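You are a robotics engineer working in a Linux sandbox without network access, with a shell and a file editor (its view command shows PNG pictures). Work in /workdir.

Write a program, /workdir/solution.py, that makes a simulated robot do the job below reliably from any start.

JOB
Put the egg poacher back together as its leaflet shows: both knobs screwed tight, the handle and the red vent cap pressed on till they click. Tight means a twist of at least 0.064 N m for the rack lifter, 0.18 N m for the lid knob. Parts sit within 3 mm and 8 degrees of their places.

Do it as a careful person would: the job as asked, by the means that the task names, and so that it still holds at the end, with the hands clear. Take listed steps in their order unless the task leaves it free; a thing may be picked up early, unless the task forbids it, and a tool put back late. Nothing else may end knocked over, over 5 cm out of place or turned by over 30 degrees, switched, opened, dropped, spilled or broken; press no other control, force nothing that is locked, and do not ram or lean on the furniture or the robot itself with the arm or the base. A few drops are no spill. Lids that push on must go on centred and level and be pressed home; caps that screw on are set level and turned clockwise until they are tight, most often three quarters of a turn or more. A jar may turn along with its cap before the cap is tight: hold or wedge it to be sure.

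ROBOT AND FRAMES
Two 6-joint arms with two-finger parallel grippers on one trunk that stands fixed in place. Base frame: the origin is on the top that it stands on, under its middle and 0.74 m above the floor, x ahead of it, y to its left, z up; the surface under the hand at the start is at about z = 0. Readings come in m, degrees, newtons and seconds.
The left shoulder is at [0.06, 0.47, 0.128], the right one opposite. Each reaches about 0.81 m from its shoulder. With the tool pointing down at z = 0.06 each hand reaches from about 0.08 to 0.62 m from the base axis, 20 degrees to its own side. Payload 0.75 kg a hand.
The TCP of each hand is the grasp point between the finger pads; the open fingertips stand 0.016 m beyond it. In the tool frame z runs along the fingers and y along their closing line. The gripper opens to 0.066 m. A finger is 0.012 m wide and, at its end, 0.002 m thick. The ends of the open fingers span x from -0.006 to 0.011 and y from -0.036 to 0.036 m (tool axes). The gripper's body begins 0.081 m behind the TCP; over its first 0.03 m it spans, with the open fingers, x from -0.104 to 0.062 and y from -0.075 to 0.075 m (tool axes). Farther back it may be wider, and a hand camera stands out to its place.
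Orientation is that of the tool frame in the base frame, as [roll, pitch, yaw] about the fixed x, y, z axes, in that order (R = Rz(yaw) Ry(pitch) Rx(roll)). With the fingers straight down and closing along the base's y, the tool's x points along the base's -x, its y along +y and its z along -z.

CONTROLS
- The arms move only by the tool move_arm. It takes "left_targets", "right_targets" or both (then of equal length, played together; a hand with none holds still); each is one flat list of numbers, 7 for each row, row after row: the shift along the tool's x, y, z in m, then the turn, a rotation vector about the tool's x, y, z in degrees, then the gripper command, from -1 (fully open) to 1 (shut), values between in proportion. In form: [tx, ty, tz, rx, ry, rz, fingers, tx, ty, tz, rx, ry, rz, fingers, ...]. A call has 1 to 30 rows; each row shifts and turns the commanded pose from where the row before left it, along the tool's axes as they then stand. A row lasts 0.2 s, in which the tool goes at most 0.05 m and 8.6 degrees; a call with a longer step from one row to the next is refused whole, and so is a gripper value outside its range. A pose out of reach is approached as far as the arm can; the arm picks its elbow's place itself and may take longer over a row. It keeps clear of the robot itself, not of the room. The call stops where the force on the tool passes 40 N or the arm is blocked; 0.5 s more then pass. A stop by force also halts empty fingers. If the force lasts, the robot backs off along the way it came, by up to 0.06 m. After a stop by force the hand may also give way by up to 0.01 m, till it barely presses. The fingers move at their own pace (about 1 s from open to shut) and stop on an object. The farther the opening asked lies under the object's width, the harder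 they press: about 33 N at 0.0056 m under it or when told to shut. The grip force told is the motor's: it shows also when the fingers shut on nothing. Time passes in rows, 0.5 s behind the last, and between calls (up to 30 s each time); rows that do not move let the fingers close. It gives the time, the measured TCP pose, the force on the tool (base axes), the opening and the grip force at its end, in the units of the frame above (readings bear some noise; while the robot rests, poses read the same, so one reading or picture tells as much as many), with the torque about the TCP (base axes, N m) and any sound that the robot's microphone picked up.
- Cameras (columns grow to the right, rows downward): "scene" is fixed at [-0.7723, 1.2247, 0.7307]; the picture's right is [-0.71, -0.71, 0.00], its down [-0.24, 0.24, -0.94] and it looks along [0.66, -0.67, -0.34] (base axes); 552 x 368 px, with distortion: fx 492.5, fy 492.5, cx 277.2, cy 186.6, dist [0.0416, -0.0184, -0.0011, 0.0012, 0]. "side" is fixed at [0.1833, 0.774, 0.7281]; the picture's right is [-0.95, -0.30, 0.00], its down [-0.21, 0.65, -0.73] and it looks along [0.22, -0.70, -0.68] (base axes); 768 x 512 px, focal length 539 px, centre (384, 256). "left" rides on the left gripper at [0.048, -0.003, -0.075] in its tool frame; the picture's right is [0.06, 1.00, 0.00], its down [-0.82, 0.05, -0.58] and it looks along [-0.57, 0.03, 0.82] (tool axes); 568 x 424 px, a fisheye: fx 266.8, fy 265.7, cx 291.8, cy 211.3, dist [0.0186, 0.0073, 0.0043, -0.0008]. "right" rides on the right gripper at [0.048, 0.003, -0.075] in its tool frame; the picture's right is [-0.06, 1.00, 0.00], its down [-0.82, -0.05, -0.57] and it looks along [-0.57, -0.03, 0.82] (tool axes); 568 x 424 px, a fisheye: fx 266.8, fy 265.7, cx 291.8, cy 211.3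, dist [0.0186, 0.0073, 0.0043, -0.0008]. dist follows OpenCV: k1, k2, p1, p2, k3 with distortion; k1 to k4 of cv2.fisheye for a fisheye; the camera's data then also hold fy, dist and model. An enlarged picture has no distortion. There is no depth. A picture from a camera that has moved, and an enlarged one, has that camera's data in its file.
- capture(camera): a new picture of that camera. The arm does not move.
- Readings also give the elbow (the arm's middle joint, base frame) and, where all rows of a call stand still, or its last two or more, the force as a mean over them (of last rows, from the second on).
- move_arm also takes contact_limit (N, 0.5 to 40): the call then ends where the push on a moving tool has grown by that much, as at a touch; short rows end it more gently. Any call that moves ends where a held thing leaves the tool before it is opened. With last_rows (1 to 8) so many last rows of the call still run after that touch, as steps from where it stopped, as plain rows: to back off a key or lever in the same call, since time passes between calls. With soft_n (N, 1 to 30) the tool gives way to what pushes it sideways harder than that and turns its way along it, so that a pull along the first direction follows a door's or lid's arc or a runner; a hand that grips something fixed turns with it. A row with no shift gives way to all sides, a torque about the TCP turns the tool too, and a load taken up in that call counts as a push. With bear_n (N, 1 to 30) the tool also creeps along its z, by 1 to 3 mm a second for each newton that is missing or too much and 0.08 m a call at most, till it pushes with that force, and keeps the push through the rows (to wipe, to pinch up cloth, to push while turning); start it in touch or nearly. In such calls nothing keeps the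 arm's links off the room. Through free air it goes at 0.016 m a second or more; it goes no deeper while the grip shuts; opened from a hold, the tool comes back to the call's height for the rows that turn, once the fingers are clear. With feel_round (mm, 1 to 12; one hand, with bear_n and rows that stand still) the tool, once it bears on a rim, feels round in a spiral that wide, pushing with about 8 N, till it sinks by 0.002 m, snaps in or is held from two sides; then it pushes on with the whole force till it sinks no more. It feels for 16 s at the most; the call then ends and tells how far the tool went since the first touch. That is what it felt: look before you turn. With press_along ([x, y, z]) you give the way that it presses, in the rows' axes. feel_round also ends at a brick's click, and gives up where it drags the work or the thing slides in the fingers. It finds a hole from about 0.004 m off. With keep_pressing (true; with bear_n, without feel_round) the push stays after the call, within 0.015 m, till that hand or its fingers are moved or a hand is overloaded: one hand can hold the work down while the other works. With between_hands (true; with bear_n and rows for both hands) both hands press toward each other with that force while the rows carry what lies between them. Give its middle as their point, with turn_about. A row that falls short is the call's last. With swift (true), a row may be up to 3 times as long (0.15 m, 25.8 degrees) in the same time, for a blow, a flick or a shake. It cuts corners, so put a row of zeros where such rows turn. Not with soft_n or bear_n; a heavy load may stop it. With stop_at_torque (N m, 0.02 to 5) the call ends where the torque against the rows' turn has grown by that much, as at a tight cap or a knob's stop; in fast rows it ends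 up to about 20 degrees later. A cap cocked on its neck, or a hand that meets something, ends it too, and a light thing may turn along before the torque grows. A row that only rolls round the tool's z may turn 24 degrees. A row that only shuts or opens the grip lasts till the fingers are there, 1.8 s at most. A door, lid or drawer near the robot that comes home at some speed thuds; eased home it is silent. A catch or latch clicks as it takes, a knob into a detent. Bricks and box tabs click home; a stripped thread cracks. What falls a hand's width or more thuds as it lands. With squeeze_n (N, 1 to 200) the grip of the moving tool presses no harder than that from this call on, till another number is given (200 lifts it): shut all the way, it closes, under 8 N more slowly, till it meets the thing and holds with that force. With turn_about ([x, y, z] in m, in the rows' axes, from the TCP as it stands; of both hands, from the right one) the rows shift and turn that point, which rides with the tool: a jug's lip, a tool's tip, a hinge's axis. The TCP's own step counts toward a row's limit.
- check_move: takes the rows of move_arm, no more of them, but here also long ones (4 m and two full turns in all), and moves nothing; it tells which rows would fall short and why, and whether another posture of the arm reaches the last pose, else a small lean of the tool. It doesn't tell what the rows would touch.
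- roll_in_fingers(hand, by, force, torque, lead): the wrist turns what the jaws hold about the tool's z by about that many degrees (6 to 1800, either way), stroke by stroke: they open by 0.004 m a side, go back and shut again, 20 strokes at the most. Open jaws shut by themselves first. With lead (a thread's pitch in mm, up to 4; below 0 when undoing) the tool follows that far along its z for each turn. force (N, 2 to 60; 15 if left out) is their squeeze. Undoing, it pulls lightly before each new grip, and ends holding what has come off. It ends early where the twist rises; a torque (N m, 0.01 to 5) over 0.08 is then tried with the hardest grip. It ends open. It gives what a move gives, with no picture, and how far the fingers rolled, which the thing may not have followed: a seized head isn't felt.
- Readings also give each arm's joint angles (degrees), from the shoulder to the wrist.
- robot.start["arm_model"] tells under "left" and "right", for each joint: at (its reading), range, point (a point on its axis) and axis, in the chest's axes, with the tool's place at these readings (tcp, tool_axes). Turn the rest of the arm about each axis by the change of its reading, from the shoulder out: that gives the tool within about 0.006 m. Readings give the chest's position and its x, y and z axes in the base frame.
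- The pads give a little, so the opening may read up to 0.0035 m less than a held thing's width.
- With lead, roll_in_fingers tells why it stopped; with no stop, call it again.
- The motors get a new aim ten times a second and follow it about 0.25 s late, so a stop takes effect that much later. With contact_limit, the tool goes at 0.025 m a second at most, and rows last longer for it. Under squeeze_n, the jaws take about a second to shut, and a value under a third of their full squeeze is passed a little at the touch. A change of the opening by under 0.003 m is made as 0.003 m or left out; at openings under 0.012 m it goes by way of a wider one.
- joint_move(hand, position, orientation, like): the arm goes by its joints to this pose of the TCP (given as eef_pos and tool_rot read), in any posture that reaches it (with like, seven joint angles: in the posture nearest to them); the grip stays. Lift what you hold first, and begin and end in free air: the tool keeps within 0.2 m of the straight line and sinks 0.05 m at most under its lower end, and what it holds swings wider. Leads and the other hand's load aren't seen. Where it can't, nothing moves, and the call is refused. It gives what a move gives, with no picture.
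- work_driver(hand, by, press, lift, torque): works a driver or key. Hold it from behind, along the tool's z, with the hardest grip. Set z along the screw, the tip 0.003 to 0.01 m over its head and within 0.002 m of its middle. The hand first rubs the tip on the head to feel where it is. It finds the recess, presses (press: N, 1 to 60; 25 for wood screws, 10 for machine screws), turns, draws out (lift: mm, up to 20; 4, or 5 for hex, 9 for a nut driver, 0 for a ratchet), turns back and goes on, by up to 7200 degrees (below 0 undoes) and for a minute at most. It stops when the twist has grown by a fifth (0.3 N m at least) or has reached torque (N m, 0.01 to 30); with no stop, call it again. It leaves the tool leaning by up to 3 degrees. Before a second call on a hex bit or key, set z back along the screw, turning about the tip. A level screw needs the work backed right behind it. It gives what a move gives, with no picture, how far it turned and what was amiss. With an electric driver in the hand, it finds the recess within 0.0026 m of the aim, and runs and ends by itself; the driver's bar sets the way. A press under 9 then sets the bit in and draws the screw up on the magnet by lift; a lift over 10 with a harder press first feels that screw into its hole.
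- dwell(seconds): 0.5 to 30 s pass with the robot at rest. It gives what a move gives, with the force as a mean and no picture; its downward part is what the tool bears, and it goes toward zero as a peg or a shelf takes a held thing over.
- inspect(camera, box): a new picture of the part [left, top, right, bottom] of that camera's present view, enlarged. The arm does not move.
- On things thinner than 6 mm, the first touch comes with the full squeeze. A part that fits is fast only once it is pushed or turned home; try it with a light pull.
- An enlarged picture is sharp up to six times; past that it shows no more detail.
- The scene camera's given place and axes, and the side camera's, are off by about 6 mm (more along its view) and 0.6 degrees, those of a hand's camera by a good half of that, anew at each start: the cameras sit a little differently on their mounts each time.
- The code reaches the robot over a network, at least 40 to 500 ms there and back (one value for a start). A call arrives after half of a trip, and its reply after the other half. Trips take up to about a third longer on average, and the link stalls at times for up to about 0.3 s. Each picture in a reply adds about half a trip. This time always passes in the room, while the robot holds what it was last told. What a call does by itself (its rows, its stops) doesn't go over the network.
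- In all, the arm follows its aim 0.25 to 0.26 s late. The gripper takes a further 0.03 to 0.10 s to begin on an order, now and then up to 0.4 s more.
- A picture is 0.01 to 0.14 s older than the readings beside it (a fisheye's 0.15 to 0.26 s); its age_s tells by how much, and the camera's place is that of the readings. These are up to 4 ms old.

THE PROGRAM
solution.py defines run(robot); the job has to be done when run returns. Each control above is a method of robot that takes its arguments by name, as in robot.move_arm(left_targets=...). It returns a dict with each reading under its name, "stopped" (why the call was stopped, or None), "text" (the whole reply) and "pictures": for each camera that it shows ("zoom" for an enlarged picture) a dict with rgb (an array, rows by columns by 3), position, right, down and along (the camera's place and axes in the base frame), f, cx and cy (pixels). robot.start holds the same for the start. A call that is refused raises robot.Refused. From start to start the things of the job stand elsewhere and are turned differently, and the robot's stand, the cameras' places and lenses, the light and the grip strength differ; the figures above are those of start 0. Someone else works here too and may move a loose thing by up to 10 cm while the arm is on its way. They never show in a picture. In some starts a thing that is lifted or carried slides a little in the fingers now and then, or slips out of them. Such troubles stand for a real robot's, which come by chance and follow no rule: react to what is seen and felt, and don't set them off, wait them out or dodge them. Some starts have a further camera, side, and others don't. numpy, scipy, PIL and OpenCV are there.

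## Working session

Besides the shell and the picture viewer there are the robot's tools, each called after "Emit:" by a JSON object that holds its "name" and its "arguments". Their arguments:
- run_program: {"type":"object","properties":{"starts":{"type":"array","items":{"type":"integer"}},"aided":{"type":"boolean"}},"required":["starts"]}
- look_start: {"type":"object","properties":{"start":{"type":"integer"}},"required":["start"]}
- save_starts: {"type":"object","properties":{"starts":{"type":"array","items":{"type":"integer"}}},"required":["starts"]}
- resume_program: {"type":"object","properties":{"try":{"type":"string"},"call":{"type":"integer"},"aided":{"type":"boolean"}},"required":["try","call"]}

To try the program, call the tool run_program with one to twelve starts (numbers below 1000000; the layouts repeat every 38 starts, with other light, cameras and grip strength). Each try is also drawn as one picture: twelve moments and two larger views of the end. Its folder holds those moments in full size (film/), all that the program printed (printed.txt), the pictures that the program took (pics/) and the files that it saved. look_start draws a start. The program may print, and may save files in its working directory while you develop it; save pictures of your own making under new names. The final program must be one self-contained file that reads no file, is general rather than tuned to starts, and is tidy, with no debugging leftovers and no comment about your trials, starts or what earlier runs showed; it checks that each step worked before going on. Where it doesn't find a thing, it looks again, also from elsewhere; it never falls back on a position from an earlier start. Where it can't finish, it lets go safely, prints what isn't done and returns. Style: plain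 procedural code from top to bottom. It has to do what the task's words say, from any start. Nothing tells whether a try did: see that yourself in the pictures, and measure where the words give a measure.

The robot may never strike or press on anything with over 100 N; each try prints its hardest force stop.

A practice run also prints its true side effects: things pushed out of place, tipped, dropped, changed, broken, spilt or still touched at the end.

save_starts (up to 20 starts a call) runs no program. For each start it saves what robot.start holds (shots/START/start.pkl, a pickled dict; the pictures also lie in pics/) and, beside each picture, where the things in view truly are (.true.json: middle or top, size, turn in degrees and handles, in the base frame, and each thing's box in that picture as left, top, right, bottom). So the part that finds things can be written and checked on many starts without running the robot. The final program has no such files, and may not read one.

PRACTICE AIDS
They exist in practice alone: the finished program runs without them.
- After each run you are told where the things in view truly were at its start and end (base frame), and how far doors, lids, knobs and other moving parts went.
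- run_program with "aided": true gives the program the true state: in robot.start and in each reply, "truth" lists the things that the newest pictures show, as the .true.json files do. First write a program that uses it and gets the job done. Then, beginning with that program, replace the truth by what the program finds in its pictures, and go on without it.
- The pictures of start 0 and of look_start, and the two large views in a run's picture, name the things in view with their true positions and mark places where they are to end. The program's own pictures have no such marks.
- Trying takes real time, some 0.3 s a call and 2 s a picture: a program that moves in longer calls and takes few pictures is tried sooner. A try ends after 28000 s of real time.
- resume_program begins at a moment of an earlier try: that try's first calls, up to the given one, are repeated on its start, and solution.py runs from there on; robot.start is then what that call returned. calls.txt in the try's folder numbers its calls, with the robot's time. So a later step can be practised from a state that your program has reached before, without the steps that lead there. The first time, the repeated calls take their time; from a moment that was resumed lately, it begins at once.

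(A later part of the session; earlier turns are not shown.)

View /workdir/runs/082_start210/film.png

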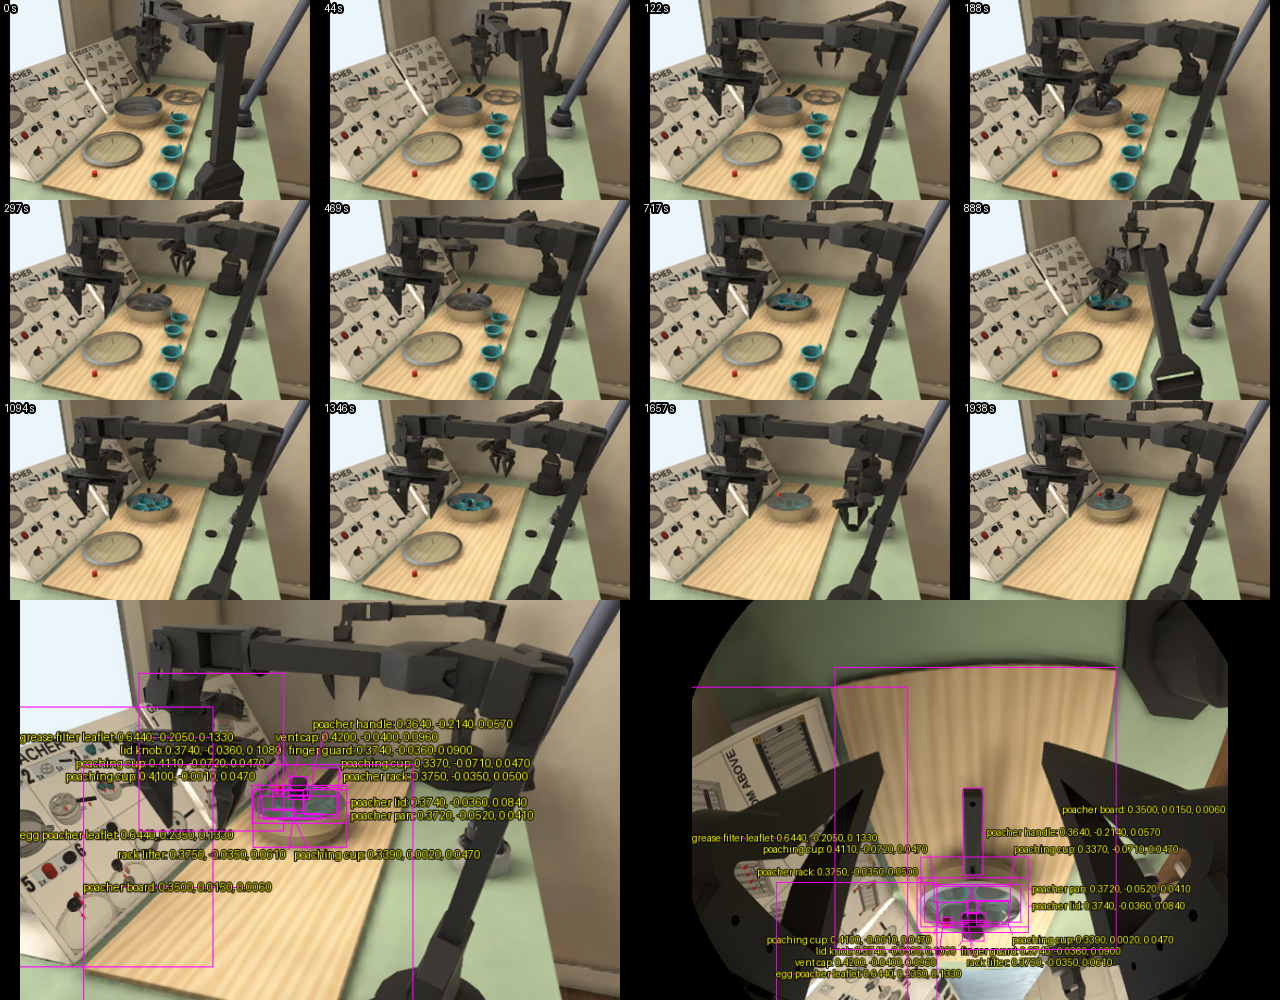

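```bash
cd /workdir && ls runs/082_start210 && cat tmp/tol.py && head -30 tmp/t073.txt && sed -n 1,40p solution.py && grep -n "#" solution.py | cut -c1-170 | head -80
```

```text
calls.txt
film
film.png
pics
printed.txt
solution.py
import numpy as np,sys
# start: pan(x,y,yaw) rack(x,y,yaw) 4 cups(x,y,yaw) lid(x,y,yaw) guard(x,y) handle(x,y,yaw)
D={}
for l in open(sys.argv[1]):
    v=list(map(float,l.split())); 
    if not v: continue
    s=int(v[0]); pan=v[1:4]; rack=v[4:7]; cups=np.reshape(v[7:19],(4,3)); lid=v[19:22]; guard=v[22:24]; h=v[24:27]
    w=lambda a,p:(a+p/2)%p-p/2; hd=lambda a:np.array([np.cos(np.radians(a)),np.sin(np.radians(a))])
    axis=np.array(pan[:2])-16.5*hd(pan[2])
    cs=[]
    for c in cups:
        b=np.degrees(np.arctan2(*(c[:2]-rack[:2])[::-1])); k=rack[2]+45+90*round((b-rack[2]-45)/90)
        kp=pan[2]+45+90*round((b-pan[2]-45)/90)
        cs.append((np.linalg.norm(c[:2]-rack[:2]-50*hd(k)), w(c[2]+90-k,360), w(c[2]+90-kp,360)))
    cs=np.array(cs)
    print(s,'rack %.1f mm %+d°'%(np.linalg.norm(rack[:2]-axis),w(rack[2]-pan[2],90)),'| lid %.1f mm %+d°'%(np.linalg.norm(lid[:2]-axis),w(lid[2]-pan[2],360)),
      '| guard %.1f'%np.linalg.norm(np.subtract(guard,lid[:2])),'| cups max %.1f mm %d° (pan %d°)'%(cs[:,0].max(),abs(cs[:,1]).max(),abs(cs[:,2]).max()),'| handle %.1f mm %+d°'%(np.linalg.norm(h[:2]-axis-178.5*hd(pan[2])),w(h[2]-pan[2],360)))
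171 382 -38 -86 380 -21 -85 341 12 51 413 20 -40 349 -59 142 421 -54 -133 382 -21 -89 382 -22 393 -201 -86
182 392 -52 -85 392 -35 -83 352 -2 55 423 5 -38 360 -74 140 431 -67 -130 392 -35 -84 391 -36 408 -215 -85
183 380 -39 -92 382 -21 -93 347 16 47 418 13 -48 344 -54 133 417 -59 -141 382 -22 -94 382 -22 373 -201 -93
184 367 -38 -94 368 -20 -93 334 17 45 407 15 -49 403 -57 -137 329 -55 128 370 -20 -94 370 -21 356 -200 -94
185 386 -42 -96 387 -25 86 354 14 39 425 9 -47 421 -64 -139 348 -59 131 389 -26 -99 388 -26 369 -204 -96
187 382 -35 -91 384 -19 -180 420 17 -45 347 17 45 347 -56 136 421 -55 -136 383 -19 -90 382 -19 379 -198 -91
188 398 -52 -94 399 -34 -2 364 2 42 436 -1 -47 361 -70 135 435 -73 -136 398 -35 -95 399 -35 385 -214 -95
189 380 -41 -93 381 -23 -95 348 16 42 419 9 -49 342 -57 130 415 -63 -141 380 -23 -92 381 -23 371 -203 -93
190 377 -46 -87 375 -30 -89 339 5 45 409 6 -44 339 -68 136 413 -66 -135 377 -28 -86 377 -28 385 -209 -87
191 371 -44 -92 371 -27 178 335 10 42 408 7 -45 333 -63 133 407 -65 -139 371 -27 -93 370 -27 367 -207 -91
192 379 -42 -92 379 -24 88 344 13 43 416 12 -49 415 -61 -137 341 -59 136 379 -24 -91 378 -24 373 -205 -92
193 386 -44 -97 390 -27 -6 358 11 40 430 3 -50 423 -68 -141 350 -60 128 389 -26 -96 389 -26 369 -206 -95
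"""Assembles the egg poacher in the order of its leaflet.

Lengths are in m and angles in radians.  A pose is a 4 x 4 matrix.  The arms' readings are
corrected by a calibration made at the start, so all poses here are true base-frame poses.
"""
from functools import cache
from types import SimpleNamespace

import cv2
import numpy as np
from scipy.spatial.transform import Rotation

MM = 0.001
DEG = np.pi / 180
HANDS = ("right", "left")
SHOULDER = {"left": np.array([0.06, 0.47, 0.128]), "right": np.array([0.06, -0.47, 0.128])}
UPPER_ARM, FOREARM, WRIST_TO_TCP = 0.30585, 0.3, 0.1998
FULL_OPENING = 0.066
TIP = 0.016                     # the fingertips lie this far beyond the TCP

state = SimpleNamespace()


class Trouble(Exception):
    """A step did not work; the message says what was found."""


# ---------------------------------------------------------------- poses and kinematics

def shift(x, y=0.0, z=0.0):
    pose = np.eye(4)
    pose[:3, 3] = x if np.ndim(x) else (x, y, z)
    return pose


def turn(x, y=0.0, z=0.0):
    """The pose of a rotation vector."""
    pose = np.eye(4)
    pose[:3, :3] = cv2.Rodrigues(np.array(x if np.ndim(x) else (x, y, z), float))[0]
    return pose
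19:TIP = 0.016                     # the fingertips lie this far beyond the TCP
28:# ---------------------------------------------------------------- poses and kinematics
154:# ---------------------------------------------------------------- moving
315:# ---------------------------------------------------------------- what things look like (in mm)
383:# A part's frame has its origin at its foot, on its axis.
400:# What shows how a part is turned about its axis.
413:# The room that a part takes, as convex solids.
426:# ---------------------------------------------------------------- the things on the table
545:# ---------------------------------------------------------------- pictures
804:# ---------------------------------------------------------------- calibration
907:# ---------------------------------------------------------------- finding the parts
911:# Where a part is sought: the height of a level cut through it, and its radius there (mm).
1076:# The tilts (degrees) at which a part may lie, besides upright and upside down.
1165:        # Its outline hardly shows a roll about its length, so it is taken to have none.
1191:# ---------------------------------------------------------------- planning a grasp
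1226:# From roomy to tight: how far the hand keeps from other things, how much wider than the part it opens,
1227:# how far the fingers' slanted backs may nudge a thing aside, and the cost.
1424:# ---------------------------------------------------------------- getting about
1463:# ---------------------------------------------------------------- looking for a part
1533:# ---------------------------------------------------------------- picking up and putting down
1553:    # A part that slides in the fingers goes downward, which the camera can mistake for a shift.
1592:        # Drooping on the pan's tongue, it would bind there.
1685:# ---------------------------------------------------------------- fitting the parts
1705:# Where the fingertips press on a part that has to click, and how far apart they are.
1707:PLAY = 1.5 * MM                 # how far a fitted part may sit off its seat's axis
1708:PAN_REACH = 0.548               # the pan's axis must be this near the right shoulder for screwing
1797:        # The handle looks the same either way up, but clicks only one way up.
1896:# ---------------------------------------------------------------- moving the pan
1967:# ---------------------------------------------------------------- screwing
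1969:HEAD = {"lifter": (0.025, 0.021), "knob": (0.028, 0.037)}      # the TCP's height over the foot; the width
1970:BEARING = {"lifter": 5, "knob": 9}      # the push (N) while a knob is run down
2073:# ---------------------------------------------------------------- the job
```

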